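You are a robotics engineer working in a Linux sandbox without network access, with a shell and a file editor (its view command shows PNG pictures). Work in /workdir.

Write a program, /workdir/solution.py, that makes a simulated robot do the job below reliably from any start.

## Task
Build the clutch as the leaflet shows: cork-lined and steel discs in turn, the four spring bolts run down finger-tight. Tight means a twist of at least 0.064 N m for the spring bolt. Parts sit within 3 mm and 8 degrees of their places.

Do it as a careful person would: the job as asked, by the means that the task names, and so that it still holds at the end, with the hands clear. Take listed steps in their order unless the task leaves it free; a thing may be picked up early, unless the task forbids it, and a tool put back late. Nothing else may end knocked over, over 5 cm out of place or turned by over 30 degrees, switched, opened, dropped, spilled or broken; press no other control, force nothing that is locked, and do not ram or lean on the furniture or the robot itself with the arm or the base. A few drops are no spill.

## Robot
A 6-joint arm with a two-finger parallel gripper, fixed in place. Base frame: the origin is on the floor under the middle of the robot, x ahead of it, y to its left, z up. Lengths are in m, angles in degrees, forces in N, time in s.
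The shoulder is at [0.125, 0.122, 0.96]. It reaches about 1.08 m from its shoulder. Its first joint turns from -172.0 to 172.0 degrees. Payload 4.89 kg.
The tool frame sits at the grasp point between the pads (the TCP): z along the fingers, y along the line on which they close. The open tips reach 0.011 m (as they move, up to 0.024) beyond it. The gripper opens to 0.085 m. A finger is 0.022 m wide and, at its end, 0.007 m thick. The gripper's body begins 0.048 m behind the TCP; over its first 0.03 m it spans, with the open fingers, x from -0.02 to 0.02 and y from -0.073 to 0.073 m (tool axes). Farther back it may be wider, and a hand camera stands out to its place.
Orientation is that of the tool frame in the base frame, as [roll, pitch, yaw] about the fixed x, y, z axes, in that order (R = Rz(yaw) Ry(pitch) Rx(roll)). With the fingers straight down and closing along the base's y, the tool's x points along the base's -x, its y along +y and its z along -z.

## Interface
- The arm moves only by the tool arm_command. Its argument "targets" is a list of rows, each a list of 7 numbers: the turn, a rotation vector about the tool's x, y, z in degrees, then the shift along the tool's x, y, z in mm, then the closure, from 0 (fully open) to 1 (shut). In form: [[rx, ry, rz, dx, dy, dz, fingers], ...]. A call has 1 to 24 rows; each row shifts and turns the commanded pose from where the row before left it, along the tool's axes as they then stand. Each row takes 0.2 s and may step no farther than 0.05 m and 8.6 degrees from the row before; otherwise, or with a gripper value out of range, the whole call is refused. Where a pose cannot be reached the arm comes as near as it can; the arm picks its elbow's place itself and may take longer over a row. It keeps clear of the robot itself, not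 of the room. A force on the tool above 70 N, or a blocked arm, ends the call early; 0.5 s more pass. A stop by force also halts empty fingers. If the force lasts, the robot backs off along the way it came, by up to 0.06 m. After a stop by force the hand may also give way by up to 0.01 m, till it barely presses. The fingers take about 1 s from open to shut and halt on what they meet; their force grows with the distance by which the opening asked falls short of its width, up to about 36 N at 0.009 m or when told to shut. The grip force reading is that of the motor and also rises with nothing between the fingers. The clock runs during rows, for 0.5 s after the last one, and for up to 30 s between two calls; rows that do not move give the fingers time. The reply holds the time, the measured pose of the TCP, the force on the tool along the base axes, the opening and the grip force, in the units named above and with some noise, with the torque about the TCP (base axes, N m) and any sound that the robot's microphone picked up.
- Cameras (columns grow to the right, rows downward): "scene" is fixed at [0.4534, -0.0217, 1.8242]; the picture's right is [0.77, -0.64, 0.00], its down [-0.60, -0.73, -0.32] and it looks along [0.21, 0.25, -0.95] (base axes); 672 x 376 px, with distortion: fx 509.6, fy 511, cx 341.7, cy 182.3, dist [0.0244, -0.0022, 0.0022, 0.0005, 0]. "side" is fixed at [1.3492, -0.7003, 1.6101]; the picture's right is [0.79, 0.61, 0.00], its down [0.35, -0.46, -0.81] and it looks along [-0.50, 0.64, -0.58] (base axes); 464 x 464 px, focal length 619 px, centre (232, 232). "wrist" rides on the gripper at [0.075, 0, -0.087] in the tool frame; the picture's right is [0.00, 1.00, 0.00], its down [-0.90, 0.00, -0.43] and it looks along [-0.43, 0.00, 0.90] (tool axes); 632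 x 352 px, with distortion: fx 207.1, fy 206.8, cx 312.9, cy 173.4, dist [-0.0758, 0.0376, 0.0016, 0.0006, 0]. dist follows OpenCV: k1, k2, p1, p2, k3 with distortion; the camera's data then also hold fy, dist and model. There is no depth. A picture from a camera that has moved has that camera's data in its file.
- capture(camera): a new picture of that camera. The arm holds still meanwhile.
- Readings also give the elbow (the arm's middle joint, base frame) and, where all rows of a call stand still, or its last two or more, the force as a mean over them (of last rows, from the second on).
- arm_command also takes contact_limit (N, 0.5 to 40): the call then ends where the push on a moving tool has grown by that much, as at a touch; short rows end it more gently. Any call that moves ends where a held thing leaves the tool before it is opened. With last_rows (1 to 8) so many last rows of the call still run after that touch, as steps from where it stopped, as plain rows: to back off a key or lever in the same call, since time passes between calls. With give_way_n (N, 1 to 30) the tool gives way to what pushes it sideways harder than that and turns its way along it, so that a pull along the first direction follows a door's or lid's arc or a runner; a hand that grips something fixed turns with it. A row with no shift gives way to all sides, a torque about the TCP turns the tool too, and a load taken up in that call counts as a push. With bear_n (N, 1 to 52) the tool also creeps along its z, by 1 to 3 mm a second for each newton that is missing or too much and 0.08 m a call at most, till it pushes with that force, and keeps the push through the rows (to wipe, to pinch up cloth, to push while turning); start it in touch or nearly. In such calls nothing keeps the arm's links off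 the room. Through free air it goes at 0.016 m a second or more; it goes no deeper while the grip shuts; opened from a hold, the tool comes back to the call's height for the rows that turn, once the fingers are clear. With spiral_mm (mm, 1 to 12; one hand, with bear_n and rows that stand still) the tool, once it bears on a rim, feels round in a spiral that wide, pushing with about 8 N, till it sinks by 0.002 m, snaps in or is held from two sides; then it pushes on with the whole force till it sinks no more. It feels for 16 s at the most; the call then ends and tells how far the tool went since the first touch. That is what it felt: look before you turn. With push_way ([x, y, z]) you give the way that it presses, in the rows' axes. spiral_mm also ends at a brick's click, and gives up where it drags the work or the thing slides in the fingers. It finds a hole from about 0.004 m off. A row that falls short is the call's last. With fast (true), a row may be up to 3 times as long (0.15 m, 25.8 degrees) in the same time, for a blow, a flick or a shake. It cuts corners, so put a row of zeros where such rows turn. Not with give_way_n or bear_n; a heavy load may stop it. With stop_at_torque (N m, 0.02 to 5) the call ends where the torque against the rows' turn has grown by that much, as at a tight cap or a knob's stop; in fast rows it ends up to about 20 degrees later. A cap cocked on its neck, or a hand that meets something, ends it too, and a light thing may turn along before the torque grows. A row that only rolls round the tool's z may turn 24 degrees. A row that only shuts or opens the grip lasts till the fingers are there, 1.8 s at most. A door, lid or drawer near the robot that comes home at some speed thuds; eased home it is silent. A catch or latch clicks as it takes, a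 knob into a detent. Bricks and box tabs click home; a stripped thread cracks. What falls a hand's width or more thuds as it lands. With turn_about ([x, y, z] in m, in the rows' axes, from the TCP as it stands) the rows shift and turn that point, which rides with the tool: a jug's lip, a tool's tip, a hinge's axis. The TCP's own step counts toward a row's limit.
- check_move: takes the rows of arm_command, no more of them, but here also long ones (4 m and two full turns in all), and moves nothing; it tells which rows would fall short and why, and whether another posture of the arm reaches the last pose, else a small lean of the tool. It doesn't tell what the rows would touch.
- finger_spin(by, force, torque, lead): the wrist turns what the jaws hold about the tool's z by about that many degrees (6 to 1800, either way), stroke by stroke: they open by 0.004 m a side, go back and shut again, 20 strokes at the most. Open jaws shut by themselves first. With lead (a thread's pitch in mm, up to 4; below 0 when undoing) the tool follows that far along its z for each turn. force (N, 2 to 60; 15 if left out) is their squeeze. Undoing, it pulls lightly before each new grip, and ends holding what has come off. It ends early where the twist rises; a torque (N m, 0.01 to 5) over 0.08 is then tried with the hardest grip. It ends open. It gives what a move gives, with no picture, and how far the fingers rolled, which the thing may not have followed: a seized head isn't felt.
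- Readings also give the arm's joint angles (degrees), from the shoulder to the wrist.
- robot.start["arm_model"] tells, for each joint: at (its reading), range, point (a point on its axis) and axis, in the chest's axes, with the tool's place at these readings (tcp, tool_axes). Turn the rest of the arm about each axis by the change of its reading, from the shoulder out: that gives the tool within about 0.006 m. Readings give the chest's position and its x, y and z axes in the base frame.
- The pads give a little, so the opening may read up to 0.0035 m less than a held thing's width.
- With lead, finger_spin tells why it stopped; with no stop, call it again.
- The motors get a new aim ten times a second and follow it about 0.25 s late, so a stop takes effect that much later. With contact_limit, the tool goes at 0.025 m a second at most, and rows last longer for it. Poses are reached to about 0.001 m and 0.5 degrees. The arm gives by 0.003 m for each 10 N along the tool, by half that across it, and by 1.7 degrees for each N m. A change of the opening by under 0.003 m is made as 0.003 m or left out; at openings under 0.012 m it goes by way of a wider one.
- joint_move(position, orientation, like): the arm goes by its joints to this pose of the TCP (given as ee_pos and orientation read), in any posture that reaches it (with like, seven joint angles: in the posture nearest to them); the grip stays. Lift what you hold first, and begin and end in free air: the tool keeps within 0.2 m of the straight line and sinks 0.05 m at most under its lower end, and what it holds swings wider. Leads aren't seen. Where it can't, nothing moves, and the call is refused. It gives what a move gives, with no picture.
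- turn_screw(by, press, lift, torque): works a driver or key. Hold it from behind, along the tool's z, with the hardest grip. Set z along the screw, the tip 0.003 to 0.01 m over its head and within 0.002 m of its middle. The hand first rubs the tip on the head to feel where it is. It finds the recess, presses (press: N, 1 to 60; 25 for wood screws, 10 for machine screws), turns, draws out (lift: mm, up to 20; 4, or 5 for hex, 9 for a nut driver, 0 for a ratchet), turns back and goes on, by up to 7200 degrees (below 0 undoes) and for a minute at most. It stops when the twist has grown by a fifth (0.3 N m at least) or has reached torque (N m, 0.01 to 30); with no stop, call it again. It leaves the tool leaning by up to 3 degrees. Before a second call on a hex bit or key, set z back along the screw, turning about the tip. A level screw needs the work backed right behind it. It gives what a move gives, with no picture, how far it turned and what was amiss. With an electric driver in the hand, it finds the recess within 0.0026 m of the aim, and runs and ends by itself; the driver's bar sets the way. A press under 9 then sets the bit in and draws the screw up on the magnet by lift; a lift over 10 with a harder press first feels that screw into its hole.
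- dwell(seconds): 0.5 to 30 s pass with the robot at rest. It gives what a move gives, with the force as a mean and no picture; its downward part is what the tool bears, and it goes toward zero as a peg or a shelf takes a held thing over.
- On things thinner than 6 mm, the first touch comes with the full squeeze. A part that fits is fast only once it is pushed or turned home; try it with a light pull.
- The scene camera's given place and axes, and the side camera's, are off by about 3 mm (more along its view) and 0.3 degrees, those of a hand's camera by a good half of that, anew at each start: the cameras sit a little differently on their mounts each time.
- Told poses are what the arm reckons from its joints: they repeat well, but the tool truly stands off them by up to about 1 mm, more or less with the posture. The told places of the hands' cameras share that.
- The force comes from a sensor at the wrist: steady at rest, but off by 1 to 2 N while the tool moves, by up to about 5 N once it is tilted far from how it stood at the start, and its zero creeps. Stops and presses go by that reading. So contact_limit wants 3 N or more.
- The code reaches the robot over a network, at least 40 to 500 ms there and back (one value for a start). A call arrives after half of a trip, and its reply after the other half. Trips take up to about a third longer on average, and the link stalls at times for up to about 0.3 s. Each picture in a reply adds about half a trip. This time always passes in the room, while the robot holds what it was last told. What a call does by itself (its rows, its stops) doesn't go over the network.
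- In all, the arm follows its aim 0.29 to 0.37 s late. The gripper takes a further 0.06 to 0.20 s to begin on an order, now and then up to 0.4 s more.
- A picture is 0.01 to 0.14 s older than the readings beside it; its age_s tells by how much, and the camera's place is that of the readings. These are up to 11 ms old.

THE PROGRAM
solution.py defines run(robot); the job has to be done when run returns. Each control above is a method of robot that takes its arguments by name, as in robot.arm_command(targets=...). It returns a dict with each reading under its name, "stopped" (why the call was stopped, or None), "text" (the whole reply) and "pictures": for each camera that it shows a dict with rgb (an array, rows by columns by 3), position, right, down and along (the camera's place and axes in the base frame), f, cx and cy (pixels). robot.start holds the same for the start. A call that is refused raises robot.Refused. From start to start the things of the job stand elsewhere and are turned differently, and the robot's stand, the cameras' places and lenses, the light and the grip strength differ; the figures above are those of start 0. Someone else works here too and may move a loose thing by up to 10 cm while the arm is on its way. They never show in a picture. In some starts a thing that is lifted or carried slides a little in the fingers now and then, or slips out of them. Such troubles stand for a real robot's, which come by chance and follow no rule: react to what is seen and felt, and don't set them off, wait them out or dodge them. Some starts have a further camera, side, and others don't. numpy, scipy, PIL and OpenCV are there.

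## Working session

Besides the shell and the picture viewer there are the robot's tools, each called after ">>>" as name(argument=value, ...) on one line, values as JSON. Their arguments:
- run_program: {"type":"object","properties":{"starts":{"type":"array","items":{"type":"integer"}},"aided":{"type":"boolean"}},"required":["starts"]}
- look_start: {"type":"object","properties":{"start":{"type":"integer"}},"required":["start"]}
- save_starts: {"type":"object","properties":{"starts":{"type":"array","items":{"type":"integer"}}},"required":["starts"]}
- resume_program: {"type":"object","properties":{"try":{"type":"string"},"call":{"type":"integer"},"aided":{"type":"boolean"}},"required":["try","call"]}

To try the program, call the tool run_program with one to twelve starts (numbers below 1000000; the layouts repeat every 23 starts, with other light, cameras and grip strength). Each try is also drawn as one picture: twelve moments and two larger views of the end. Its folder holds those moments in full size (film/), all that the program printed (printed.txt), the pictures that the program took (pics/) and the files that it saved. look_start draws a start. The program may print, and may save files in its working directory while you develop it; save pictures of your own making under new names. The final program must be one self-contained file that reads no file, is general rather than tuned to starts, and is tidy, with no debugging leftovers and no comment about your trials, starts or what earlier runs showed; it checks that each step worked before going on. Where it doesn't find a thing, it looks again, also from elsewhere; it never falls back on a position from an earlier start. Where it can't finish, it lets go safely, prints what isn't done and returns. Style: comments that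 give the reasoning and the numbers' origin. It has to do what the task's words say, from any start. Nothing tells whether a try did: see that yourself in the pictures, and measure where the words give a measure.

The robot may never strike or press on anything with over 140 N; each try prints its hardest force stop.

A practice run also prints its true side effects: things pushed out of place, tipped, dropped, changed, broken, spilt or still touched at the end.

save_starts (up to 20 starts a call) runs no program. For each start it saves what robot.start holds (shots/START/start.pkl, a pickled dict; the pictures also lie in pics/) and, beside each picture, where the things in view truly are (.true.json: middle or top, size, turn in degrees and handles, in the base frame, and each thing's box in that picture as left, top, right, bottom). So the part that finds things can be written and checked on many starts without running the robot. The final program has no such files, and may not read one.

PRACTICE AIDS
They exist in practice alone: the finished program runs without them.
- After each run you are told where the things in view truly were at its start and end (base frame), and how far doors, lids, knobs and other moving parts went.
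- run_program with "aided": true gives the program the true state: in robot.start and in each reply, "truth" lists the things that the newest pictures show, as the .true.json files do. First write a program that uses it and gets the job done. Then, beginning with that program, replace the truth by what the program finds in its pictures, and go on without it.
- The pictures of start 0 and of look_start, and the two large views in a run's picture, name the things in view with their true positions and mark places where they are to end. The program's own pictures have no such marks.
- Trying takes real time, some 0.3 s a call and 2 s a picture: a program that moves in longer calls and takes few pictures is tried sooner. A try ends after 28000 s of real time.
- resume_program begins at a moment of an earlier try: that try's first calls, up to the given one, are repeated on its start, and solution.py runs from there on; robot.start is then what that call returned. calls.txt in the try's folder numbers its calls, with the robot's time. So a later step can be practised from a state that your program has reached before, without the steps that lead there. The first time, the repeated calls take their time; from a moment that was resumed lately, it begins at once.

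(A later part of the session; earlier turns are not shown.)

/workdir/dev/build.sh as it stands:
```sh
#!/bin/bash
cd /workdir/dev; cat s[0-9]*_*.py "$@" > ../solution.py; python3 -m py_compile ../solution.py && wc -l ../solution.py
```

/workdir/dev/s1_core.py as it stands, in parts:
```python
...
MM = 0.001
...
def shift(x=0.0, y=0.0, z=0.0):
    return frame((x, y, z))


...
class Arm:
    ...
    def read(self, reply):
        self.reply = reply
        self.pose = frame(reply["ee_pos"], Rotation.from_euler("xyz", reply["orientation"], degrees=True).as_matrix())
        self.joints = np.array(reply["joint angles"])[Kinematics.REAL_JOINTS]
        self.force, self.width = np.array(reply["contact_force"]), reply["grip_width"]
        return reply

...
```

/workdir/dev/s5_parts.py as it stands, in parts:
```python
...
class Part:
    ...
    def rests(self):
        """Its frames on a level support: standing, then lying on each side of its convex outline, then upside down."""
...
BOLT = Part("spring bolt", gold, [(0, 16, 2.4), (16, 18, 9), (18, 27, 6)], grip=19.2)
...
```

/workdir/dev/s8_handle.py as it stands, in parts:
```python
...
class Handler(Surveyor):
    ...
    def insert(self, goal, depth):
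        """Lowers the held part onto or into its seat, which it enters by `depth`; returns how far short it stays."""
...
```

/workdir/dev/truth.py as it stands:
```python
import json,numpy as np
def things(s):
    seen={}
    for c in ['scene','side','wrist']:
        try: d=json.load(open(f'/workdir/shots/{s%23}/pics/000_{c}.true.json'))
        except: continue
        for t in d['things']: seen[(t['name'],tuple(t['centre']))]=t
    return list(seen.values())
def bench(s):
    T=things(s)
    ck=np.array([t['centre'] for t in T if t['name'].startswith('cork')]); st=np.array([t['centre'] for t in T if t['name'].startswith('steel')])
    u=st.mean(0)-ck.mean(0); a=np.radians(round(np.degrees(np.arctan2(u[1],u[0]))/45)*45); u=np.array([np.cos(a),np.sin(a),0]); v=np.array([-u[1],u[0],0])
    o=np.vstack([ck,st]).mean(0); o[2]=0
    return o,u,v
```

```bash
cd /workdir/dev; cat s7_survey.py s8_handle.py
```

```text
# ---------------------------------------------------------------- finding out where everything stands

class Thing:
    """A loose part, where it was last seen."""

    def __init__(self, part, pose, match=1.0):
        self.part, self.pose, self.match = part, pose, match

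    @property
    def middle(self):
        return self.part.middle(self.pose)

    @property
    def upright(self):
        return self.pose[2, 2] > np.cos(np.radians(12))


class Surveyor(Mover):
    """Finds the kit, what stands round it and the loose parts, and calibrates the hand's camera."""

    def __init__(self, robot):
        super().__init__(robot)
        self.kit = self.leaflet = self.rack = self.block = self.top = None
        self.racked = set(range(-4, 5))
        self.wanted = {PLATE: 1, BEARING: 1, SPRING: 4, BOLT: 4, PUSH_PIECE: 1}  # the plainest to see come first
        self.loose, self.fitted = [], []

    def basket(self):
        foot = self.kit[:3, 3]
        return [Solid.cylinder(foot, GEAR_RADIUS, GEAR_TOP), Solid.cylinder(foot, BASKET_RADIUS, SHAFT_TOP),
                Solid.cylinder(foot, BASKET_RADIUS, BASKET_TOP, 36.5 * MM),
                *(Solid.cylinder(apply(self.kit, post * (1, 1, 0)), 5 * MM, POST_TOP) for post in POSTS)]

    def surroundings(self):
        """What stands up from the bench and the base, but for the basket."""
        solids = [Solid(leaflet_sheet(self.leaflet) @ shift(y=0.1, z=-0.015), LEAFLET_HALF, 0.1, LEAFLET_LENGTH + 0.015),
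                  Solid(self.rack, *RACK_HALF, RACK_TOP)]
        solids += [Solid.cylinder(apply(self.kit, corner), 7.5 * MM, BASE_TOP + 5 * MM) for corner in BASE_SCREWS]
        solids += [Solid(self.rack @ shift(slot * RACK_PITCH - 4 * MM, 0, RACK_CENTRE) @ turn(EY, 90), *[64 * MM] * 2, 8 * MM, 64 * MM)
                   for slot in self.racked]
        return solids + ([] if self.block is None else [Solid(self.block, *BLOCK_HALF, BLOCK_TOP)])

    def solids(self, but=None):
        if self.rack is None:  # nothing is known yet but that the leaflet is the tallest thing on the bench
            return [Solid(frame((0, 0, self.bench)), 2, 2, 0.265)]
        parts = [solid for thing in self.loose + self.fitted if thing is not but for solid in thing.part.solids(thing.pose)]
        return [Solid(self.kit, *BASE_HALF, BASE_TOP), *self.basket(), *self.surroundings(), *parts]

    def toward_robot(self, point):
        return azimuth(self.kinematics.shoulder - point)

    def find_kit(self):
        """Looks for the blue base from afar, with the arm swung aside where it hides it, and confirms it from above."""
        self.arm.open_to(FULL_OPENING)
        self.arm.line(self.raised(self.arm.aim, self.bench + 0.36))
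        home = self.arm.joints
        for aside in (0, 40, -40, 80, -80):
            if aside:
                self.travel(self.kinematics.pose(home + (aside, 0, 0, 0, 0, 0)))
            views = [self.capture(camera) for camera in self.robot.start["pictures"]]
            guesses = sorted((found for view in views for found in base_candidates(view, self.bench)), key=lambda f: -f[0])
            for _, guess in guesses[:3]:
                above = self.look(guess[:3, 3], 0.45, self.toward_robot(guess[:3, 3]), leeway=90)
                for _, kit in base_candidates(above, self.bench) if above else []:
                    if np.linalg.norm(kit[:3, 3] - guess[:3, 3]) < 0.06:
                        faces_robot = (kit[:3, 3] - self.kinematics.shoulder) @ kit[:3, 1] > 0
                        self.kit = kit if faces_robot else kit @ turn(UP, 180)
                        return above
        raise GiveUp("the clutch basket is nowhere to be seen")

    def survey(self):
        views, scene = [self.find_kit()], self.capture("scene")
        ahead = azimuth(self.kit[:3, 1])
        views += [view for side in (-90, 90) if (view := self.look(apply(self.kit, (0, 0.1, 0)), 0.45, ahead + side, leeway=60))]
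        self.leaflet, match = find_leaflet(views + [scene], self.kit)
        if match < 0.15:
            raise GiveUp("the leaflet, which the arm has to keep clear of, is not to be made out")
        self.rack, match = find_rack(views, self.kit)
        if match < 0.03:
            raise GiveUp("the rack of discs is not to be made out")
        self.calibrate()
        views = self.overview()
        self.top = bench_top(views, self.kit)
        self.block, match = find_block(views, self.kit)
        if match < 0.35:
            raise GiveUp("the block with the holes is not to be made out")
        self.take_stock(views)

    def calibrate(self):
        """Views from all round fix the camera's mount across the tool; near, far and slanting ones fix it along it."""
        views, front = [], azimuth(-self.kit[:3, 1])
        for distance, side, slant in [(0.17, 90, 12), (0.16, 135, 15), (0.17, 45, 40), (0.25, 0, 12), (0.16, 0, 0),
                                      (0.17, -45, 40), (0.17, -90, 12), (0.16, -135, 15)]:
            view = self.look(apply(self.kit, (0, 0, POST_TOP)), distance, front + side, slant)
            if view is not None:
                match, kit = match_posts(view, self.kit)
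                if match > 0.6:
                    views.append(view)
                    self.kit = kit
        if len(views) < 4:
            raise GiveUp("the four posts of the hub are not to be made out")
        self.mount, self.kit, error = calibrate(views, self.kit)
        if error > 0.6:
            raise GiveUp("the pictures of the hub do not agree with each other")
        self.bench = self.kit[2, 3]
        for fixture in (self.leaflet, self.rack):
            fixture[2, 3] = self.bench

    def overview(self, aside=0.0):
        """Pictures of the whole bench from so near that a bolt is some 15 pixels across."""
        front, along = azimuth(-self.kit[:3, 1]) + aside, np.arange(-0.36, 0.37, 0.18)
        places = [(u, -0.1, 12) for u in along] + [(u, 0.12, 20) for u in along[::-1]]
        views = [self.look(apply(self.kit, (u, v, 0)), 0.27, front, slant, leeway=120) for u, v, slant in places]
        return [view for view in views if view is not None]

    def supports(self, point):
        """The heights of what may carry a part near this point."""
        tops = [Solid(self.kit, *BASE_HALF, BASE_TOP), Solid(self.block, *BLOCK_HALF, BLOCK_TOP), Solid(self.rack, *RACK_HALF, RACK_TOP)]
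        outside = [top.distance(np.array([*point[:2], self.bench + top.height])) for top in tops]
        return [self.bench] + [self.bench + top.height for top, out in zip(tops, outside) if out < 6 * MM]

    def recognise(self, part, views, point, reach, **effort):
        """The best fit of the part near the point, of all the ways in which it can rest there."""
        images = [part.images(view, self.kit) for view in views]
        fits = [part.fit(views, images, level((*point[:2], height)), rest, reach, **effort)
                for height in self.supports(point) for rest in part.rests()]
        return Thing(part, *max(fits, key=lambda fit: fit[1]))

    def take_stock(self, views):
        """Finds the parts that are still wanted: spots of their colour, confirmed by their outline."""
        views = [view.without(self.basket() + self.surroundings()) for view in views]
        self.loose = []
        for part, count in self.wanted.items():
            patch = Patch(self.kit @ shift(z=min(part.length / 2, 12 * MM)), 0.55, 0.28, 2 * MM)
            allowed, tried = self.top.distance(patch.points) < -5 * MM, []
            found = spots(views, [part.images(view, self.kit)[1] for view in views], patch, part.radius, count + 4, allowed)
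            for strength, point in found if count else []:
                if strength > 0.1 and all(np.linalg.norm((point - thing.middle)[:2]) > 15 * MM for thing in self.loose + tried):
                    seeing = [view for view in views if np.isfinite(view.sample(point)).all()]
                    seeing.sort(key=lambda view: np.linalg.norm(view.position - point))
                    tried += [self.recognise(part, seeing[:3], point, 12 * MM, count=72, rounds=8)] if seeing else []
            tried.sort(key=lambda thing: -thing.match)
            for thing in tried:
                apart = all(np.linalg.norm(thing.middle - other.middle) > 12 * MM for other in self.loose)
                if thing.match > 0.2 and apart and sum(other.part is part for other in self.loose) < count:
                    self.loose.append(thing)
            if DEBUG: DEBUG(part.name, [(round(float(t.match), 2), *(apply(inverse(self.kit), t.middle) * 1000).round().astype(int).tolist(), round(np.degrees(np.arccos(np.clip(t.pose[2, 2], -1, 1))))) for t in tried])
            views = [view.without([solid for thing in self.loose if thing.part is part for solid in part.solids(thing.pose)])
                     for view in views]


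# ---------------------------------------------------------------- taking and placing small parts

def pads_at(point, width):
    """The tool pose at which the middle of the pads' front edge is at this frame's origin, fingers along its -z."""
    return point @ downward((0, 0, 0), 0) @ shift(z=-tip_reach(width))


def sideways(pose, goal):
    return np.linalg.norm((pose - goal)[:2, 3])


class Handler(Surveyor):
    """Picks small parts up, sets them down and puts them into or onto something."""

    def __init__(self, robot):
        super().__init__(robot)
        self.held = None  # the part in the fingers, with its pose in the tool frame

    def close_views(self, point, solids):
        """One picture from above and two aslant, from sides on which nothing is in the way."""
        views, yaws = [self.look(point, 0.16, self.toward_robot(point), 5, leeway=180)], []
        for turned in sorted(range(-180, 180, 20), key=lambda angle: abs(abs(angle) - 50)):
            yaw = self.toward_robot(point) + turned
            sight = point + np.outer(np.arange(0.012, 0.16, 0.004), np.cos(np.radians(35)) * UP + np.sin(np.radians(35)) * heading(yaw))
            free = clearance(np.column_stack([sight, np.zeros(len(sight))]), solids) > 3 * MM
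            if free and len(yaws) < 2 and all(abs(wrap(yaw - other)) > 70 for other in yaws):
                views.append(self.look(point, 0.16, yaw, 35, leeway=0))
                yaws += [] if views[-1] is None else [yaw]
        return [view for view in views if view is not None]

    def inspect(self, thing):
        """Measures the thing's pose from close by; tells whether it is still there."""
        views = self.close_views(thing.middle, self.solids(but=thing))
        behind = [solid for solid in self.basket() + self.surroundings() if solid.bounds[1][2] > thing.middle[2] + 5 * MM]
        views = [view.without([solid for solid in behind if self.hides(solid, view, thing.middle)]) for view in views]
        if not views:
            return False
        seen = self.recognise(thing.part, views, thing.middle, 14 * MM, count=150, rounds=12)
        each = [thing.part.evidence(seen.pose[None], [view], [thing.part.images(view, self.kit)])[0] for view in views]
        if DEBUG: DEBUG('inspect', thing.part.name, np.round(each, 2), (apply(inverse(self.kit), seen.middle) * 1000).round(1), round(seen.pose[2, 2], 2))
        thing.pose = seen.pose
        return seen.match > 0.27 and min(each) > 0.1

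    @staticmethod
    def hides(solid, view, point):
        return solid.distance(np.linspace(point + 15 * MM * unit(view.position - point), view.position, 60)).min() < 8 * MM

    def find(self, part):
        """A loose part of this kind, measured from close by. Things get moved and dropped, so the list may be stale."""
        for aside in (0, 60, -60, None):
            candidates = [thing for thing in self.loose if thing.part is part]
            candidates.sort(key=lambda thing: (-thing.match < -0.99, clearance(np.r_[thing.middle + 5 * MM * UP, 0][None], self.solids(but=thing))))
            if candidates and (self.inspect(candidates[-1]) or self.inspect(candidates[-1])):
                return candidates[-1]
            if aside is not None:
                self.take_stock(self.overview(aside))
        raise GiveUp(f"no {part.name} is to be found")

    def roomiest(self, grasps, thing, usable=lambda grasp: True):
        """The first of these (tool pose, width) that leaves the fingers 5 mm of room, else the best; with its opening."""
        floor = apply(thing.pose, thing.part.surface)[:, 2].min()
        solids = [solid for solid in self.solids(but=thing) if solid.bounds[1][2] > floor + 2 * MM]
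        best = (0.5 * MM, None)
        for tool, width in grasps:
            if lowest_tip(tool, width) < floor + 0.8 * MM or self.kinematics.solve(tool) is None:
                continue
            for gap in (4 * MM, 2 * MM):
                way = [tool, tool @ shift(z=-0.015), tool @ shift(z=-0.035), moved(tool, 0.025 * UP)]
                room = min(self.room(way, width + 2 * gap, solids), gap + 1 * MM)
                if room > best[0] + 0.2 * MM and usable(tool):
                    best = room, (tool, width, width + 2 * gap)
            if best[0] > 4.7 * MM:
                break
        return best[1]

    def head_grasps(self, thing):
        """Grasps on the part's last step with the pads upright, those nearest to its axis first."""
        part, poses = thing.part, [thing.pose]
        if part.reversible and not thing.upright:
            poses.append(thing.pose @ shift(z=part.length) @ turn(EY, 180))
        yaws = np.arange(0, 360, (part.period or 15) if thing.upright else 180)
        for lean in range(0, 31, 10) if thing.upright else range(10, 51, 5):
            slope = np.tan(np.radians(lean))
            for higher in (0, 1 * MM, 2 * MM):
                grasps = [(pose, pads_at(pose @ turn(UP, yaw) @ shift(z=part.grip + 7.5 * MM * slope) @ turn(EY, way * lean), part.width))
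                          for pose in poses for yaw in yaws for way in ((1, -1) if lean else (1,))]
                grasps = [(pose, moved(tool, higher * UP), joints) for pose, tool in grasps if (joints := self.kinematics.solve(tool)) is not None]
                for pose, tool, _ in sorted(grasps, key=lambda grasp: abs(grasp[2][5] - self.arm.joints[5])):
                    yield tool, part.width

    def take(self, thing, tool, width, opening):
        """Closes the fingers on the thing and lifts it; tells whether they hold it."""
        arm, start = self.arm, tool @ shift(z=-0.035)
        arm.open_to(opening)
        self.travel(start)
        arm.settle(start, lambda pose: np.abs((inverse(tool) @ pose @ shift(z=0.035))[:2, 3]).max(), 0.5 * MM)
        view = self.capture(with_hand=True)
        there = thing.part.evidence(thing.pose[None], [view], [thing.part.images(view, self.kit)])[0]
        stopped = arm.line(tool, step=6 * MM, contact_limit=4)
        if not stopped:
            arm.open_to(0)
        if DEBUG: DEBUG('take', thing.part.name, 'there', round(there, 2), stopped, 'width', round(width * 1000, 1), arm.width, 'err', (as_six(inverse(tool) @ arm.pose) * 1000).round(1))
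        if stopped or not -4.5 * MM < arm.width - width < 2 * MM:
            arm.open_to(opening)
            arm.line(start, step=8 * MM)
            return False
        hold = inverse(arm.pose) @ thing.pose
        if thing.part.reversible and hold[2, 2] > 0:
            hold = hold @ shift(z=thing.part.length) @ turn(EY, 180)
        if abs(hold[1, 2]) < 0.3:  # the pads have centred it and turned its axis parallel to themselves
            hold = frame_zx(hold[:3, 3] * (1, 0, 1), hold[:3, 2] * (1, 0, 1), hold[:3, 0])
        self.loose.remove(thing)
        self.held, arm.holding = Thing(thing.part, hold), True
        points = apply(hold, thing.part.surface[::3])
        self.load = np.column_stack([points, np.full(len(points), 1 * MM)])
        arm.line(moved(arm.aim, 0.025 * UP), step=8 * MM)
        self.check_grip()
        return True

    def let_go(self, gap=4 * MM, back=0.035):
        arm = self.arm
        arm.open_to(arm.width + 2 * gap + 1 * MM)
        self.held, self.load, arm.holding = None, NO_LOAD, False
        arm.line(arm.aim @ shift(z=-back), step=8 * MM)

    def placing(self, poses, hold, width, lift):
        """The tool pose that brings a part held so to one of these poses, with room for the opened fingers."""
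        tools = [pose @ inverse(hold) for pose in poses]
        tools = [tool for tool in tools if self.kinematics.solve(moved(tool, lift * UP)) is not None]
        for margin in (5 * MM, 1 * MM):
            tool = self.easiest(tools, width + 9 * MM, margin)
            if tool is not None:
                return tool
        return None

    def press_down(self, force, rows=2, **options):
        return self.arm.send([self.arm.aim] * rows, bear_n=force, push_way=(-self.arm.aim[2, :3]).tolist(), **options)

    def insert(self, goal, depth):
        """Lowers the held part onto or into its seat, which it enters by `depth`; returns how far short it stays."""
        arm, above = self.arm, moved(goal, (depth + 6 * MM) * UP)
        self.travel(above, 12 * MM)
        tip = self.held.pose
        arm.settle(above, lambda pose: sideways(pose @ tip, goal @ tip), 0.3 * MM)
        self.capture(with_hand=True)
        stopped = arm.line(moved(goal, -4 * MM * UP), step=3 * MM, contact_limit=4)
        self.check_grip()
        short = arm.pose[2, 3] - goal[2, 3]
        if DEBUG: DEBUG('insert', self.held.part.name, stopped, (((arm.pose @ tip - goal @ tip)[:3, 3]) * 1000).round(1), arm.force)
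        self.capture(with_hand=True)
        if short > 2.5 * MM:
            stopped = self.press_down(10, spiral_mm=3)
            arm.anchor()
            if DEBUG: DEBUG(' spiral', stopped, (((arm.pose @ tip - goal @ tip)[:3, 3]) * 1000).round(1), arm.force, arm.reply['text'].split('\n')[0][:200])
            self.capture(with_hand=True)
        self.check_grip()
        return arm.pose[2, 3] - goal[2, 3]

    def free_spots(self, near):
        """Places on the bare bench with 5 cm of room all round, the nearest first."""
        points = Patch(self.kit, 0.5, 0.25, 0.03).points.reshape(-1, 3)
        room = np.min([solid.distance(points + 4 * MM * UP) for solid in self.solids()] + [-self.top.distance(points)], axis=0)
        points = points[(room > 0.05) & (np.linalg.norm(points - self.kinematics.shoulder, axis=1) < 0.9)]
        return points[np.argsort(np.linalg.norm(points - near, axis=1))]

    def bring_out(self, thing):
        """Lays a part that cannot be taken by its head where, and so that, it can."""
        part = thing.part
        rest = part.rests()[1]
        loose, self.loose = self.loose, [other for other in self.loose if other is not thing]
        places = (Thing(part, level(spot, self.toward_robot(spot) + turned) @ rest)
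                  for spot in self.free_spots(thing.middle) for turned in (0, 45, -45, 90, -90))
        place = next((place for place in places if all(
            self.roomiest(itertools.islice(self.head_grasps(trial), 12), trial) for trial in
            (Thing(part, level(place.middle, 0) @ turn(UP, off) @ inverse(level(place.middle, 0)) @ place.pose) for off in (0, -25, 25)))), None)
        self.loose = loose
        if place is None:
            raise GiveUp(f"there is no free place to lay the {part.name} on")
        low, high, radius = part.steps[np.argmax(part.steps[:, 2])]
        grasps = [(pads_at(level(apply(thing.pose, (0, 0, (low + high) / 2)), azimuth(thing.pose[:3, 2]) + yaw)
                           @ turn(EY, lean if yaw == 0 else -lean) @ shift(z=-3.5 * MM), 2 * radius), 2 * radius)
                  for lean in (-15, -5, -20, 0) for yaw in (0, 180)]

        def laying(tool):
            for less in (0, 8, 14):
                pose = moved(part.resting(place.pose @ turn(EY, less), self.bench), 0.5 * MM * UP)
                goal = pose @ inverse(thing.pose) @ tool
                if lowest_tip(goal, 2 * radius) > self.bench + 0.8 * MM and self.room([goal, moved(goal, 0.025 * UP)], 0.03, self.solids(but=thing)) > 3 * MM:
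                    return pose
            return None

        grasp = self.roomiest(grasps, thing, lambda tool: laying(tool) is not None)
        if grasp is None:
            raise GiveUp(f"the fingers have no room at the {part.name}")
        pose = laying(grasp[0])
        if self.take(thing, *grasp):
            goal = pose @ inverse(self.held.pose)
            self.travel(moved(goal, 0.02 * UP), 12 * MM)
            self.arm.line(goal, step=4 * MM, contact_limit=4)
            self.let_go()
            self.loose.append(place)
```

```bash
cd /workdir/dev; cat x_base.py x_small.py x_disc.py common.py out.sh calls.py
```

```text
import pickle, inspect
class Log:
    def __init__(s, robot):
        s.r = robot; s.start = robot.start; s.Refused = robot.Refused; s.n = 0; s.tag = ''; s.truth = robot.start.get('truth', []); s.last = robot.start; s.now = robot.start['time']
    def capture(s, camera):
        r = s.r.capture(camera=camera); s.n += 1; s.truth = [dict(t, tilt=min(t['tilt'], 180 - t['tilt']), flipped=t['tilt'] > 90) for t in r.get('truth', [])]
        names = [f.function for f in inspect.stack()[1:7] if f.function not in ('capture', '<listcomp>', '<genexpr>')]
        p = dict(r['pictures'][camera]); p['truth'] = s.truth; p['who'] = names; p['tag'] = s.tag; p['width'] = s.last['grip_width']
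        p['ee'] = (s.last['ee_pos'], s.last['orientation']); p['camera'] = camera
        if getattr(s, 'job', None) is not None: p['mount'] = s.job.mount; p['kit'] = s.job.kit; p['extra'] = s.__dict__.get('extra'); p['fix'] = {k: getattr(s.job, k, None) for k in ('rack', 'block', 'leaflet')}
        pickle.dump(p, open(f'c{s.n:03d}_{s.tag}.pkl', 'wb'))
        return r
    def __getattr__(s, k):
        f = getattr(s.r, k)
        def g(**a):
            r = f(**a); s.last = r; s.now = r['time']
            open('calls.log', 'a').write(f"{r['time']:.1f} {s.tag} {k} {({x: y for x, y in a.items() if x != 'targets'})} rows {len(a.get('targets', []))} | " + r['text'].replace('\n', '; ') + '\n')
            return r
        return g
def restore(robot, d, cls):
    import glob
    L=Log(robot); m=L.job=cls(L); p=pickle.load(open(sorted(glob.glob(f'/workdir/runs/{d}/c*.pkl'))[-1],'rb'))
    m.kit=p['kit']; m.mount=p['mount']; m.bench=m.kit[2,3]; m.__dict__.update(p['fix'])
    m.top=Solid(m.kit@shift(-.116,.15,-1),.584,.345,2)
    if robot.start['grip_force']>20: m.arm.closure=1.0
    np.set_printoptions(suppress=True,precision=2)
    return L,m,m.arm
def truths(L,m,*names):
    return [(t['name'][:5],(apply(inverse(m.kit),t['centre'])*1000).round(1).tolist(),t['tilt'],round(t['yaw']-azimuth(m.kit[:3,0]))) for t in L.truth if any(n in t['name'] for n in names)]
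def save_state(L,m,n):
    parts={k:v for k,v in globals().items() if isinstance(v,Part)}; nm={v:k for k,v in parts.items()}
    S={k:v for k,v in m.__dict__.items() if k in('kit','mount','bench','rack','block','leaflet','racked')}
    S['top']=(m.top.pose,*m.top.half,m.top.height); S['wanted']={nm[p]:c for p,c in m.wanted.items()}
    for k in ('loose','fitted'): S[k]=[(nm[t.part],t.pose,t.match) for t in getattr(m,k)]
    S['n']=n; S['time']=L.now; S['closure']=m.arm.closure; S['aim']=m.arm.aim; S['ee']=L.last['ee_pos']
    pickle.dump(S,open(f'state{n}.pkl','wb')); open('states.txt','a').write(f'{n} {L.now}\n')
def begin(robot,cls):
    import glob
    L=Log(robot); m=L.job=cls(L); np.set_printoptions(suppress=True,precision=2)
    if robot.start['time']<1:
        L.tag='find'; m.survey(); return L,m,m.arm,0
    for f in sorted(glob.glob('/workdir/runs/*/state[0-9]*.pkl'))[::-1]:
        S=pickle.load(open(f,'rb'))
        if abs(S['time']-robot.start['time'])<.3 and np.abs(np.subtract(S['ee'],robot.start.get('ee_pos',S['ee']))).max()<.001: break
    else: raise SystemExit('no state')
    G=globals(); m.top=Solid(*S.pop('top')); m.wanted={G[k]:c for k,c in S.pop('wanted').items()}
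    for k in ('loose','fitted'): setattr(m,k,[Thing(G[p],q,r) for p,q,r in S.pop(k)])
    m.arm.closure=S.pop('closure'); m.arm.aim=S.pop('aim'); m.__dict__.update(S)
    return L,m,m.arm,S['n']

def run(robot):
    global DEBUG
    out=open('out.txt','w',buffering=1); DEBUG=lambda *a: print(*a,file=out)
    np.set_printoptions(suppress=True,precision=2)
    try: go(robot)
    except (GiveUp,Lost) as e: print('END',repr(e))
def tr(L,m,name):
    m.capture('scene')
    for t in L.truth:
        q=apply(inverse(m.kit),t['centre'])*1000
        if name in t['name'] and np.hypot(*q[:2])<60: DEBUG('  truth',t['name'],q.round(1),t['tilt'],round(t['yaw']-azimuth(m.kit[:3,0])))
def stand(L,m,thing,hole):
    a=m.arm; P=thing.part
    def seats(p): return [level(p-P.steps[0,1]*UP,y) for y in range(0,360,15)]
    p=apply(m.block,hole)
    g=m.roomiest(m.head_grasps(thing),thing,lambda tool:m.placing(seats(p),inverse(tool)@thing.pose,P.width,.025) is not None)
    if g is None: return m.bring_out(thing)
    V=m.look(p,.15,m.toward_robot(p),3,leeway=180); p,sc=find_bore(V,p,5*MM,radius=3*MM,rim=7*MM); DEBUG('hole',sc,apply(inverse(m.kit),p)*1000)
    if not m.take(thing,*g): return
    goal=m.placing(seats(p),m.held.pose,P.width,.025)
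    short=m.insert(goal,P.steps[0,1]); m.let_go()
    m.loose.append(Thing(P,seats(p)[0])); return m.loose[-1]
def go(robot):
    L,m,a,first=begin(robot,Handler); kit=m.kit
    jobs=[(PUSH_PIECE,(0,0,SHAFT_TOP-.0155),.0155),(BEARING,(0,0,.066),.004),(PLATE,(0,0,.0575),.025)]+[(SPRING,(x,y,.0625),.02) for x,y,_ in POSTS]+[(BOLT,(x,y,POST_TOP-.004),.011) for x,y,_ in POSTS]
    for n,(P,seat,depth) in enumerate(jobs):
        if n<first: continue
        save_state(L,m,n)
        L.tag=f"{P.name.split()[-1]}{n}"; DEBUG('==',L.tag,L.n)
        seats=[kit@level(seat,y) for y in range(0,360,P.period or 15)]
        for attempt in range(5):
            try:
                t=m.find(P)
                if not t.upright:
                    t=stand(L,m,t,BLOCK_HOLES[4 if P is PUSH_PIECE else 2])
                    if t is None: continue
                g=m.roomiest(m.head_grasps(t),t,lambda tool:m.placing(seats,inverse(tool)@t.pose,P.width,.03) is not None)
                if g is None: raise GiveUp('no grasp')
                if not m.take(t,*g): continue
                goal=m.placing(seats,m.held.pose,P.width,.03)
                short=m.insert(goal,depth); pose=a.pose@m.held.pose
                if P is BOLT:
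                    a.holding=False; m.load=NO_LOAD
                    for k in range(8):
                        r=a.read(L.finger_spin(by=1800,torque=0.1,lead=0.8)); a.anchor(); a.closure=1-a.width/FULL_OPENING
                        DEBUG(' spin',(apply(inverse(kit),a.pose[:3,3])*1000).round(1),r['stopped'],r['text'].split('\n')[0][:250])
                        if r['stopped']: break
                    a.line(a.aim@shift(z=-.035))
                else: m.let_go()
                if P is BEARING:
                    a.open_to(.013); G=m.easiest([pads_at(kit@level((0,0,.075),y),.013) for y in (0,90,180,270)],.013,1*MM)
                    m.travel(moved(G,.01*UP),5*MM); a.line(G,step=4*MM,contact_limit=4); m.press_down(45,rows=12); a.anchor(); DEBUG('pressed',(a.pose[2,3]-G[2,3])*1000+75,a.force)
                    a.line(moved(a.aim,.04*UP)); pose=kit@shift(z=.0585)
                m.fitted.append(Thing(P,pose)); m.wanted[P]-=1; tr(L,m,P.name.split()[-1])
                break
            except Lost:
                DEBUG('LOST',a.reply['text'][:100]); m.held,m.load,a.holding=None,NO_LOAD,False
        else: raise GiveUp('attempts')
    m.look(apply(kit,(0,0,.08)),.17,azimuth(-kit[:3,1]),40)

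def disc_pose(kit,az,tilt,h,fwd,flip):
    D=kit@turn(UP,az)@shift(fwd,0,h)@turn(EY,tilt)
    return D@frame_zx((-0.069,0,0),EX,EY*flip)
def top(L,m,cork):
    t=[t for t in L.truth if t['name'].startswith('cork' if cork else 'steel') and t['tilt']<60]
    if not t: return None
    t=max(t,key=lambda t:t['centre'][2]); return t
def fmt(t,m):
    return None if t is None else ((apply(inverse(m.kit),t['centre'])*1000).round(1).tolist(),t['tilt'],t['yaw'])
def run(robot):
    out=open('out.txt','w',buffering=1)
    try: go(robot,out)
    finally: out.close()
def go(robot,out):
    L=Log(robot); m=L.job=Surveyor(L); a=m.arm; L.tag='find'
    m.survey(); kit=m.kit; front=azimuth(-kit[:3,1])
    L.tag='rack'
    for u,side,sl,d in [(-.2,0,12,.2),(-.34,0,12,.2),(-.27,0,45,.2)]:
        m.look(apply(m.kit,(u,-.018,.09)),d,front+side,sl)
    L.tag='parts'
    for u,v,sl in [(-.15,-.08,12),(.1,-.08,12),(.33,-.1,12),(.33,.1,30),(.1,.12,12),(-.15,.12,12)]:
        if m.look(apply(m.kit,(u,v,0)),.33,front,sl,leeway=60) is None: print('no view',u,v)
    for i in range(9):
        cork=i%2==0; k=-(i//2) if cork else 4-i//2
        c=apply(kit,(-.271+k*.03,-.018,0.069 if cork else 0.068))
        G=downward(c+0.069*UP,front); L.tag=f'pick{i}'
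        a.open_to(16*MM)
        m.travel(moved(G,0.04*UP)); a.line(G,step=10*MM)
        a.open_to(0); w=a.width
        a.line(moved(G,0.04*UP),step=10*MM); a.line(moved(G,0.15*UP))
        m.load=np.array([(x,0,0.069+y,0.008) for x,y,_ in circle(0.056,24)])
        m.capture()
        azs=np.arange(22.5,360,45) if cork else np.arange(0,360,30)
        C={az*f:disc_pose(kit,az,15,64*MM,1*MM,f) for az in azs if az for f in (1,-1)}
        P=m.easiest(list(C.values()),0.003,10*MM,m.solids()[4:])
        az=abs([k for k in C if C[k] is P][0])
        m.travel(moved(P,0.05*UP)); L.tag=f'put{i}'
        a.line(moved(P,0.016*UP)); m.capture('scene'); m.capture(); held=top(L,m,cork)
        pass
        st=a.line(P,step=1.5*MM,contact_limit=4)
        print('\n',i,az,w==a.width or (w,a.width),fmt(held,m),round((a.pose[2,3]-P[2,3])*1000),end=' ',file=out)
        if a.width<1*MM: print('LOST at',i); return
        m.load=NO_LOAD
        a.send([moved(a.aim,1*MM*UP),moved(a.aim,2*MM*UP)],closure=1-13/85.3)
        a.line(a.aim@shift(z=-0.021),step=3*MM)
        a.line(moved(a.aim@shift(z=-0.02),0.04*UP))
        a.open_to(FULL_OPENING)
        for n in range(3):
            L.tag=f'res{i}_{n}'
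            m.look(apply(kit,(0,0,.055)),0.16,front,0); t=top(L,m,cork)
            want=36+2.5*i
            good=t is None or (t['tilt']<2 and abs(t['centre'][2]*1000-750-want)<2); print('ok' if t and good else fmt(t,m),end=' ',file=out)
            if good: break
            m.look(apply(kit,(0,0,.055)),0.17,front+90,25)
            back=kit[:3,3]-apply(kit@turn(UP,az),(1,0,0))
            w=18*MM; a.open_to(w)
            Q=m.easiest([downward(kit[:3,3]+back*(54*MM+w/2)+(HUB_TOP+tip_reach(w))*UP,azimuth(back)+s) for s in (90,-90)],w,-1,m.solids()[4:])
            m.travel(moved(Q,0.04*UP)); a.line(moved(Q,0.02*UP))
            st=a.send(straight(a.aim,moved(Q,0.002*UP),2*MM)+straight(moved(Q,0.002*UP),moved(Q,-0.007*UP+1.5*MM*back),1.2*MM),contact_limit=12)
            print('press',round((a.pose[2,3]-Q[2,3])*1000),end=' ',file=out)
            a.line(moved(a.aim,0.04*UP)); a.open_to(FULL_OPENING)
        else: print('STUCK at',i); return
import glob,pickle,json,sys,time,os
for f in sorted(glob.glob('/workdir/dev/s[0-9]*_*.py')): exec(compile(open(f).read(),f,'exec'))
from truth import things,bench
np.set_printoptions(precision=4,suppress=True,linewidth=160)
def load(f): return pickle.load(open(f,'rb'))
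def pic(run,n,cam='wrist'):
    d=glob.glob(f'/workdir/runs/{run}*')[0] if not os.path.isdir(str(run)) else run
    p=json.load(open(f'{d}/pics/{n:03d}_{cam}.json')); p['rgb']=cv2.imread(f'{d}/pics/{n:03d}_{cam}.png')[:,:,::-1]; return p
def tile(ims,cols,out='/workdir/v/a.png'):
    ims=[np.clip(np.nan_to_num(i),0,255).astype(np.uint8) for i in ims]
    ims=[np.dstack([i]*3) if i.ndim==2 else i[:,:,::-1] for i in ims]
    h=max(i.shape[0] for i in ims); w=max(i.shape[1] for i in ims)
    ims=[cv2.copyMakeBorder(np.ascontiguousarray(i),0,h-i.shape[0]+2,0,w-i.shape[1]+2,0) for i in ims]
    while len(ims)%cols: ims.append(ims[0]*0)
    cv2.imwrite(out,np.vstack([np.hstack(ims[i:i+cols]) for i in range(0,len(ims),cols)]))
def label(im,t):
    im=np.ascontiguousarray(np.clip(np.nan_to_num(im),0,255).astype(np.uint8)); cv2.putText(im,str(t),(3,14),0,0.45,(255,255,0),1); return im
def view(f,blank=True):
    p=load(f); V=View(p,p['mount'] if p['camera']=='wrist' else np.eye(4)); V.p=p; V.kit=p['kit']; V.name=f[-26:]
    if p['camera']=='wrist' and blank: V.blank_hand(p['width'])
    return V
def draw(V,pts,col=(255,0,0),im=None,sc=1):
    for x,y in (V.project(pts).reshape(-1,2)+0.5)*sc-0.5: cv2.circle(im,(int(round(x)),int(round(y))),1 if sc>1.5 else 0,col,-1)
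def crop(V,centre,half,sc,pts=[]):
    im=cv2.resize(np.nan_to_num(V.rgb,nan=255).astype(np.uint8),None,fx=sc,fy=sc,interpolation=cv2.INTER_CUBIC)
    for p,c in pts: draw(V,p,c,im,sc)
    x,y=((V.project(np.array(centre))+0.5)*sc).astype(int); h=int(half*sc)
    im=cv2.copyMakeBorder(im,h,h,h,h,0); x=np.clip(x,0,im.shape[1]-2*h); y=np.clip(y,0,im.shape[0]-2*h)
    return im[y:y+2*h,x:x+2*h]
import warnings; warnings.simplefilter('ignore')
def offline(d,cls=None):
    m=(cls or Surveyor).__new__(cls or Surveyor); p=load(sorted(glob.glob(d+'/c*.pkl'))[-1])
    m.kit=p['kit']; m.mount=p['mount']; m.bench=m.kit[2,3]; m.__dict__.update(p['fix']); m.racked=set(range(-4,5)); m.loose=[]; m.fitted=[]
    m.wanted={PLATE: 1, BEARING: 1, SPRING: 4, BOLT: 4, PUSH_PIECE: 1}; return m
#!/bin/bash
for d in /workdir/runs/$1*; do echo "#### $(basename $d)"; tail -n +${2:-1} $d/out.txt | sed -E 's/stopped in row [0-9]+: //; s/the force on the tool changed by as much as was asked/TOUCH/; s/; the commanded pose (now lies on the row.s line, as far along as the tool got|is now the measured one)//; s/ +/ /g' | cut -c1-${3:-170}; done
import sys
d='/workdir/runs/'+sys.argv[1]; C=[l.split() for l in open(d+'/calls.txt')]
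for l in open(d+'/states.txt'):
    n,t=l.split(); print(n,[c[0] for c in C if len(c)>3 and c[3]!='capture' and abs(float(c[1])-float(t))<.06],end='; ')
print()
```

```bash
cd /workdir; python3 dev/calls.py 020_start14; dev/out.sh 020_start14 | tail -32; ls runs/020_start14 | grep bolt | head -40 | tr '\n' ' '; python3 - <<'E'
import sys; sys.path.insert(0,'/workdir/dev')
from common import *
for r in BOLT.rests(): print(r[:3,2], r[:3,3]*1000, np.degrees(np.arccos(r[2,2])))
E
```

```text
0 ['49']; 1 ['72']; 2 ['96']; 3 ['119']; 4 ['138']; 5 ['157']; 6 ['181']; 7 ['205']; 
== spring4 53
inspect spring [0.59 0.55 0.55] [ 40.7 -140.6 13. ] 1.0
take spring there 0.58 None width 16.6 0.0168 err [-0.3 -0.2 -0.1 1.7 1.7 1.7]
insert spring TOUCH [-0.4 -0.3 1.2] [0. 0.2 0.1]
 truth clutch spring [19.3 20. 75.3] 0 72
 truth clutch spring [-20.3 19.9 75.3] 0 -56
== spring5 60
inspect spring [0.61 0.55 0.58] [413.1 -13.7 13. ] 1.0
take spring there 0.62 None width 16.6 0.0168 err [-0.1 0.1 0.7 -1.7 -5.2 5.2]
insert spring TOUCH [0.3 0.3 0.5] [-0.3 0.1 0.1]
 truth clutch spring [19.3 20. 75.3] 0 72
 truth clutch spring [-20.2 -19.7 75.3] 0 -128
 truth clutch spring [-20.3 19.9 75.3] 0 -56
== spring6 67
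inspect spring [0.68 0.54 0.56] [398.9 31.4 13. ] 1.0
take spring there 0.6 None width 16.6 0.0168 err [ 0.2 0.3 -0.8 0. -0. -1.7]
insert spring TOUCH [-0.3 -0.2 0.5] [-0.1 0.2 -0.2]
 truth clutch spring [ 19.4 -21. 75.3] 0 -14
 truth clutch spring [19.3 20. 75.3] 0 72
 truth clutch spring [-20.2 -19.7 75.3] 0 -128
 truth clutch spring [-20.3 19.9 75.3] 0 -56
== bolt7 74
inspect spring bolt [0.41 0.4 0.37] [146.6 -77.1 10. ] -0.32
take spring bolt there 0.39 None width 18.0 0.0188 err [-0.7 -0.4 -0.1 -1.7 -1.7 1. ]
inspect spring bolt [0.45 0.4 0.33] [146.4 -94.6 10. ] -0.32
take spring bolt there 0.4 None width 18.0 0.0188 err [ 0.5 -0.1 -0.2 0. -1.7 2.1]
inspect spring bolt [0.43 0.37 0.31] [146.9 -95.6 10. ] -0.32
take spring bolt there 0.38 None width 18.0 0.0188 err [ 0.1 0. -0.2 -0. -1.7 -1.3]
inspect spring bolt [0.44 0.38 0.36] [146.1 -95.4 10. ] -0.32
take spring bolt there 0.36 None width 18.0 0.0188 err [-0.2 0.1 -0. 1.7 -3.5 0.4]
inspect spring bolt [0.44 0.37 0.3 ] [146.1 -95.3 10. ] -0.32
take spring bolt there 0.35 None width 18.0 0.0188 err [ 0.2 -0.2 -0.1 -0. -1.7 -1.5]
c075_bolt7.pkl c076_bolt7.pkl c077_bolt7.pkl c078_bolt7.pkl c079_bolt7.pkl c080_bolt7.pkl c081_bolt7.pkl c082_bolt7.pkl c083_bolt7.pkl c084_bolt7.pkl c085_bolt7.pkl c086_bolt7.pkl c087_bolt7.pkl c088_bolt7.pkl c089_bolt7.pkl c090_bolt7.pkl c091_bolt7.pkl c092_bolt7.pkl c093_bolt7.pkl c094_bolt7.pkl [0. 0. 1.] [0. 0. 0.] 0.0
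[0.9239 0.     0.3827] [-12.4724   0.       2.2173] 67.5
[ 0.9489  0.     -0.3156] [-12.8098   0.      14.2216] 108.40000000000002
[ 0.  0. -1.] [-0.  0. 27.] 180.0
```

```bash
cd /workdir; grep bolt7 runs/020_start14/calls.log | sed -n 5,22p | sed -E 's/joint angles.*//; s/wrist_torque[^;]*;//' | cut -c1-260; grep -h "spring bolt \[(" runs/01[5-9]*/out.txt runs/020*/out.txt | head; cat dev/t_fit.py
```

```text
342.3 bolt7 arm_command {} rows 7 | time: 342.3; ee_pos: [0.6935, 0.0775, 0.8154]; orientation: [-179.8, 0.0, -167.0]; contact_force: [-0.2, 0.1, -0.5];  grip_width: 0.0256; grip_force: 0.1; 
343.5 bolt7 arm_command {} rows 2 | time: 343.5; ee_pos: [0.6935, 0.0776, 0.8149]; orientation: [-179.8, -0.2, -166.7]; contact_force: [-0.2, 0.4, -0.6];  grip_width: 0.0256; grip_force: 0.0; 
344.7 bolt7 arm_command {} rows 2 | time: 344.7; ee_pos: [0.6931, 0.0771, 0.8149]; orientation: [179.9, 0.1, -167.0]; contact_force: [-0.2, -0.2, -0.3];  grip_width: 0.0256; grip_force: 0.2; 
346.9 bolt7 arm_command {'contact_limit': 4} rows 6 | time: 346.9; ee_pos: [0.6935, 0.0773, 0.7799]; orientation: [179.9, 0.1, -167.0]; contact_force: [-0.2, 0.2, -0.2];  grip_width: 0.0256; grip_force: 0.0; 
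348.3 bolt7 arm_command {} rows 1 | time: 348.3; ee_pos: [0.6935, 0.0773, 0.78]; orientation: [179.9, 0.1, -167.0]; contact_force: [-0.4, 0.2, 0.1]; mean force: [-0.27, 0.12, 0.04];  grip_width: 0.0188; grip_force: 34.2; 
349.8 bolt7 arm_command {} rows 4 | time: 349.8; ee_pos: [0.6932, 0.0774, 0.8048]; orientation: [179.9, 0.1, -167.0]; contact_force: [-0.2, -0.1, -0.7];  grip_width: 0.0188; grip_force: 34.7; 
351.5 bolt7 arm_command {} rows 5 | time: 351.5; ee_pos: [0.6949, 0.0673, 0.7982]; orientation: [180.0, -26.9, -174.1]; contact_force: [0.1, 0.6, -0.3];  grip_width: 0.0188; grip_force: 34.6; 
353.4 bolt7 arm_command {'contact_limit': 4} rows 6 | time: 353.4; ee_pos: [0.6953, 0.0674, 0.778]; orientation: [180.0, -26.9, -174.0]; contact_force: [-0.2, 0.8, 0.1];  grip_width: 0.0188; grip_force: 34.8; 
354.5 bolt7 arm_command {} rows 1 | time: 354.5; ee_pos: [0.6953, 0.0674, 0.7781]; orientation: [180.0, -26.9, -174.0]; contact_force: [0.2, 0.5, 0.3]; mean force: [-0.05, 0.58, 0.37];  grip_width: 0.0276; grip_force: 0.0; 
356.2 bolt7 arm_command {} rows 5 | time: 356.2; ee_pos: [0.7103, 0.0686, 0.809]; orientation: [180.0, -26.9, -174.0]; contact_force: [0.4, 0.8, -0.2];  grip_width: 0.0276; grip_force: 0.1; 
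357.8 bolt7 arm_command {} rows 4 | time: 357.8; ee_pos: [0.7363, 0.0718, 0.8206]; orientation: [180.0, -8.7, -174.0]; contact_force: [-0.2, 1.0, -0.3];  grip_width: 0.0276; grip_force: 0.1; 
361.0 bolt7 arm_command {} rows 11 | time: 361.0; ee_pos: [0.6949, 0.0588, 0.8358]; orientation: [179.7, 21.5, 126.2]; contact_force: [-0.8, -0.3, -1.0];  grip_width: 0.0276; grip_force: 0.0; 
365.1 bolt7 arm_command {} rows 16 | time: 365.1; ee_pos: [0.6963, 0.0736, 0.8354]; orientation: [179.9, 21.5, -134.2]; contact_force: [0.1, -0.4, -0.2];  grip_width: 0.0276; grip_force: 0.1; 
367.4 bolt7 arm_command {} rows 1 | time: 367.4; ee_pos: [0.6963, 0.0736, 0.8352]; orientation: [179.8, 21.5, -134.2]; contact_force: [0.5, -0.2, -0.3]; mean force: [0.19, -0.39, -0.21];  grip_width: 0.0276; grip_force: 0.0; 
369.7 bolt7 arm_command {} rows 8 | time: 369.7; ee_pos: [0.6796, 0.0656, 0.8145]; orientation: [180.0, 0.1, -170.7]; contact_force: [0.0, 0.3, 0.3];  grip_width: 0.0276; grip_force: 0.1; 
371.9 bolt7 arm_command {'contact_limit': 4} rows 6 | time: 371.9; ee_pos: [0.6797, 0.0653, 0.7801]; orientation: [180.0, 0.1, -170.7]; contact_force: [-0.6, 0.1, -0.1];  grip_width: 0.0276; grip_force: 0.0; 
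373.2 bolt7 arm_command {} rows 1 | time: 373.2; ee_pos: [0.6797, 0.0653, 0.7801]; orientation: [180.0, 0.1, -170.7]; contact_force: [-0.6, -0.1, -0.3]; mean force: [-0.61, 0.11, -0.08];  grip_width: 0.0188; grip_force: 35.4; 
374.7 bolt7 arm_command {} rows 4 | time: 374.7; ee_pos: [0.6793, 0.0654, 0.8042]; orientation: [180.0, 0.1, -170.7]; contact_force: [0.1, -0.5, -0.3];  grip_width: 0.0188; grip_force: 35.0; 
spring bolt [(0.46, 192, -79, 10, 108), (0.45, 307, 146, 10, 108), (0.45, 308, 146, 10, 108), (0.44, 76, -150, 10, 108), (0.38, 277, 223, 7, 68), (0.36, 273, 214, 10, 108), (0.3, 273, 215, 10, 108)]
spring bolt [(0.4, 404, -141, 10, 108), (0.39, 289, -31, 10, 108), (0.39, 394, -139, 13, 0), (0.33, 147, -77, 10, 108), (0.33, 295, -174, 10, 108), (0.31, 287, -29, 10, 108), (0.25, 145, -82, 14, 180)]
spring bolt [(0.48, 310, 146, 7, 68), (0.46, 75, -151, 10, 108), (0.43, 192, -80, 10, 108), (0.38, 310, 144, 7, 68), (0.32, 272, 215, 10, 108)]
spring bolt [(0.41, 288, -31, 10, 108), (0.41, 402, -141, 7, 68), (0.34, 294, -174, 10, 108), (0.34, 146, -77, 10, 108), (0.24, 145, -77, 7, 68)]
spring bolt [(0.49, 309, 146, 7, 68), (0.48, 309, 146, 7, 68), (0.45, 76, -150, 10, 108), (0.42, 309, 143, 7, 68), (0.42, 192, -79, 10, 108), (0.33, 273, 214, 10, 108)]
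spring bolt [(0.4, 289, -31, 10, 108), (0.39, 394, -140, 13, 0), (0.38, 398, -141, 14, 180), (0.34, 295, -174, 10, 108), (0.33, 286, -31, 10, 108), (0.25, 146, -78, 7, 68)]
from common import *
import warnings; warnings.simplefilter('ignore')
cases={'bolt':(BOLT,[(1,0),(1,1),(11,0),(11,2),(11,3),(14,0),(14,1),(14,2),(14,3),(21,0),(21,1),(21,2),(21,3),(22,0),(22,1),(1,2),(22,2)]),
'piece':(PUSH_PIECE,[(1,0),(5,0),(21,0),(22,0)]),'bearing':(BEARING,[(1,0),(5,0),(14,0),(21,0),(11,0)]),'plate':(PLATE,[(5,0),(9,0),(11,0),(14,0),(18,0),(22,0)]),'spring':(SPRING,[(1,0),(11,0),(14,0),(21,0),(21,1)])}
ims=[]; fits={}
for tag in sys.argv[1:]:
    P,cs=cases[tag]; fits[tag]=[]
    for s,k in cs:
        fs=sorted(glob.glob(f'/workdir/runs/014_start{s}/*{tag}{k}.pkl')); Vs=[view(f) for f in fs]; kit=Vs[0].kit; p=Vs[0].p['extra']
        I=[P.images(V,kit) for V in Vs]; t=time.time()
        R=[P.fit(Vs,I,level((p[0],p[1],kit[2,3])),r,.012,count=150,rounds=12) for r in P.rests()]
        pose,v=max(R,key=lambda r:r[1]); c=apply(pose,(0,0,P.length/2))
        tr=[np.array(t['centre']) for V in Vs for t in V.p['truth'] if tag in t['name']]
        e=min(tr,key=lambda t:np.linalg.norm(t-c))-c if tr else np.zeros(3)
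        print(tag,s,k,np.round([r[1] for r in R],2),(e*1000).round(1),round(time.time()-t,1))
        fits[tag].append((fs,pose))
        h=26 if P is not PLATE else 80
        ims+=[crop(V,c,h,2.4*26/h,[(apply(pose,P.rims[~P.hidden(P.rims,apply(inverse(pose),V.position))]),(255,0,0))]) for V in Vs]+[np.zeros((9,9,3))]*(3-len(Vs))
    pickle.dump(fits[tag],open(f'/workdir/v/fits_{tag}.pkl','wb'))
tile(ims,12)
```

```bash
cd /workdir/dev
python3 - <<'E'
s=open('s8_handle.py').read()
s=s.replace("shift(z=-3.5 * MM), 2 * radius), 2 * radius)\n                  for lean in (-15, -5, -20, 0)","shift(z=-2.8 * MM), 2 * radius), 2 * radius)\n                  for lean in (20, 15, 25, 10, 0)")
s=s.replace("for less in (0, 8, 14):","for less in (0, 4, 50):")
open('s8_handle.py','w').write(s)
E
./build.sh x_base.py x_small.py
```

```text
1502 ../solution.py
```

>>> resume_program(try="020_start14", call=205, aided=true)

```text
start 14: the program ran to its end; ended at 1361 s after 247 calls; force stops 1, the hardest at 70 N; side effects: none; picture: runs/021_start14/film.png
truly, at the start (base frame, m): cork-lined disc middle [0.357, 0.499, 0.819], turned 45.0 degrees; steel disc middle [0.463, 0.392, 0.818], turned 135.0 degrees; cork-lined disc middle [0.378, 0.477, 0.819], turned 45.0 degrees; steel disc middle [0.484, 0.371, 0.818], turned 135.0 degrees; cork-lined disc middle [0.4, 0.456, 0.819], turned 45.0 degrees; steel disc middle [0.506, 0.35, 0.818], turned 135.0 degrees; cork-lined disc middle [0.421, 0.435, 0.819], turned 45.0 degrees; steel disc middle [0.527, 0.329, 0.818], turned -45.0 degrees; cork-lined disc middle [0.442, 0.414, 0.819], turned 45.0 degrees; push piece middle [0.751, 0.257, 0.765], turned 136.0 degrees; release bearing middle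 [0.769, 0.126, 0.754], turned 25.0 degrees; pressure plate middle [0.972, 0.143, 0.76], turned 153.0 degrees; clutch spring middle [0.951, -0.024, 0.763], turned -103.0 degrees; clutch spring middle [0.487, 0.198, 0.763], turned 102.0 degrees; clutch spring middle [0.929, -0.065, 0.763], turned -128.0 degrees; clutch spring middle [0.576, 0.109, 0.763], turned -131.0 degrees
truly, at the end (base frame, m): cork-lined disc middle [0.357, 0.499, 0.819], turned 45.0 degrees; steel disc middle [0.463, 0.392, 0.818], turned 135.0 degrees; cork-lined disc middle [0.378, 0.477, 0.819], turned 45.0 degrees; steel disc middle [0.484, 0.371, 0.818], turned 135.0 degrees; cork-lined disc middle [0.4, 0.456, 0.819], turned 45.0 degrees; steel disc middle [0.506, 0.35, 0.818], turned 135.0 degrees; cork-lined disc middle [0.421, 0.435, 0.819], turned 45.0 degrees; steel disc middle [0.527, 0.329, 0.818], turned -45.0 degrees; cork-lined disc middle [0.442, 0.414, 0.819], turned 45.0 degrees; push piece middle [0.647, 0.237, 0.805], turned 136.0 degrees; release bearing middle [0.648, 0.237, 0.813], turned 9.0 degrees; pressure plate middle [0.647, 0.237, 0.818], turned -135.0 degrees; clutch spring middle [0.646, 0.208, 0.826], turned -59.0 degrees; clutch spring middle [0.675, 0.237, 0.826], turned 27.0 degrees; clutch spring middle [0.619, 0.237, 0.826], turned -173.0 degrees; clutch spring middle [0.647, 0.265, 0.826], turned -101.0 degrees
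```

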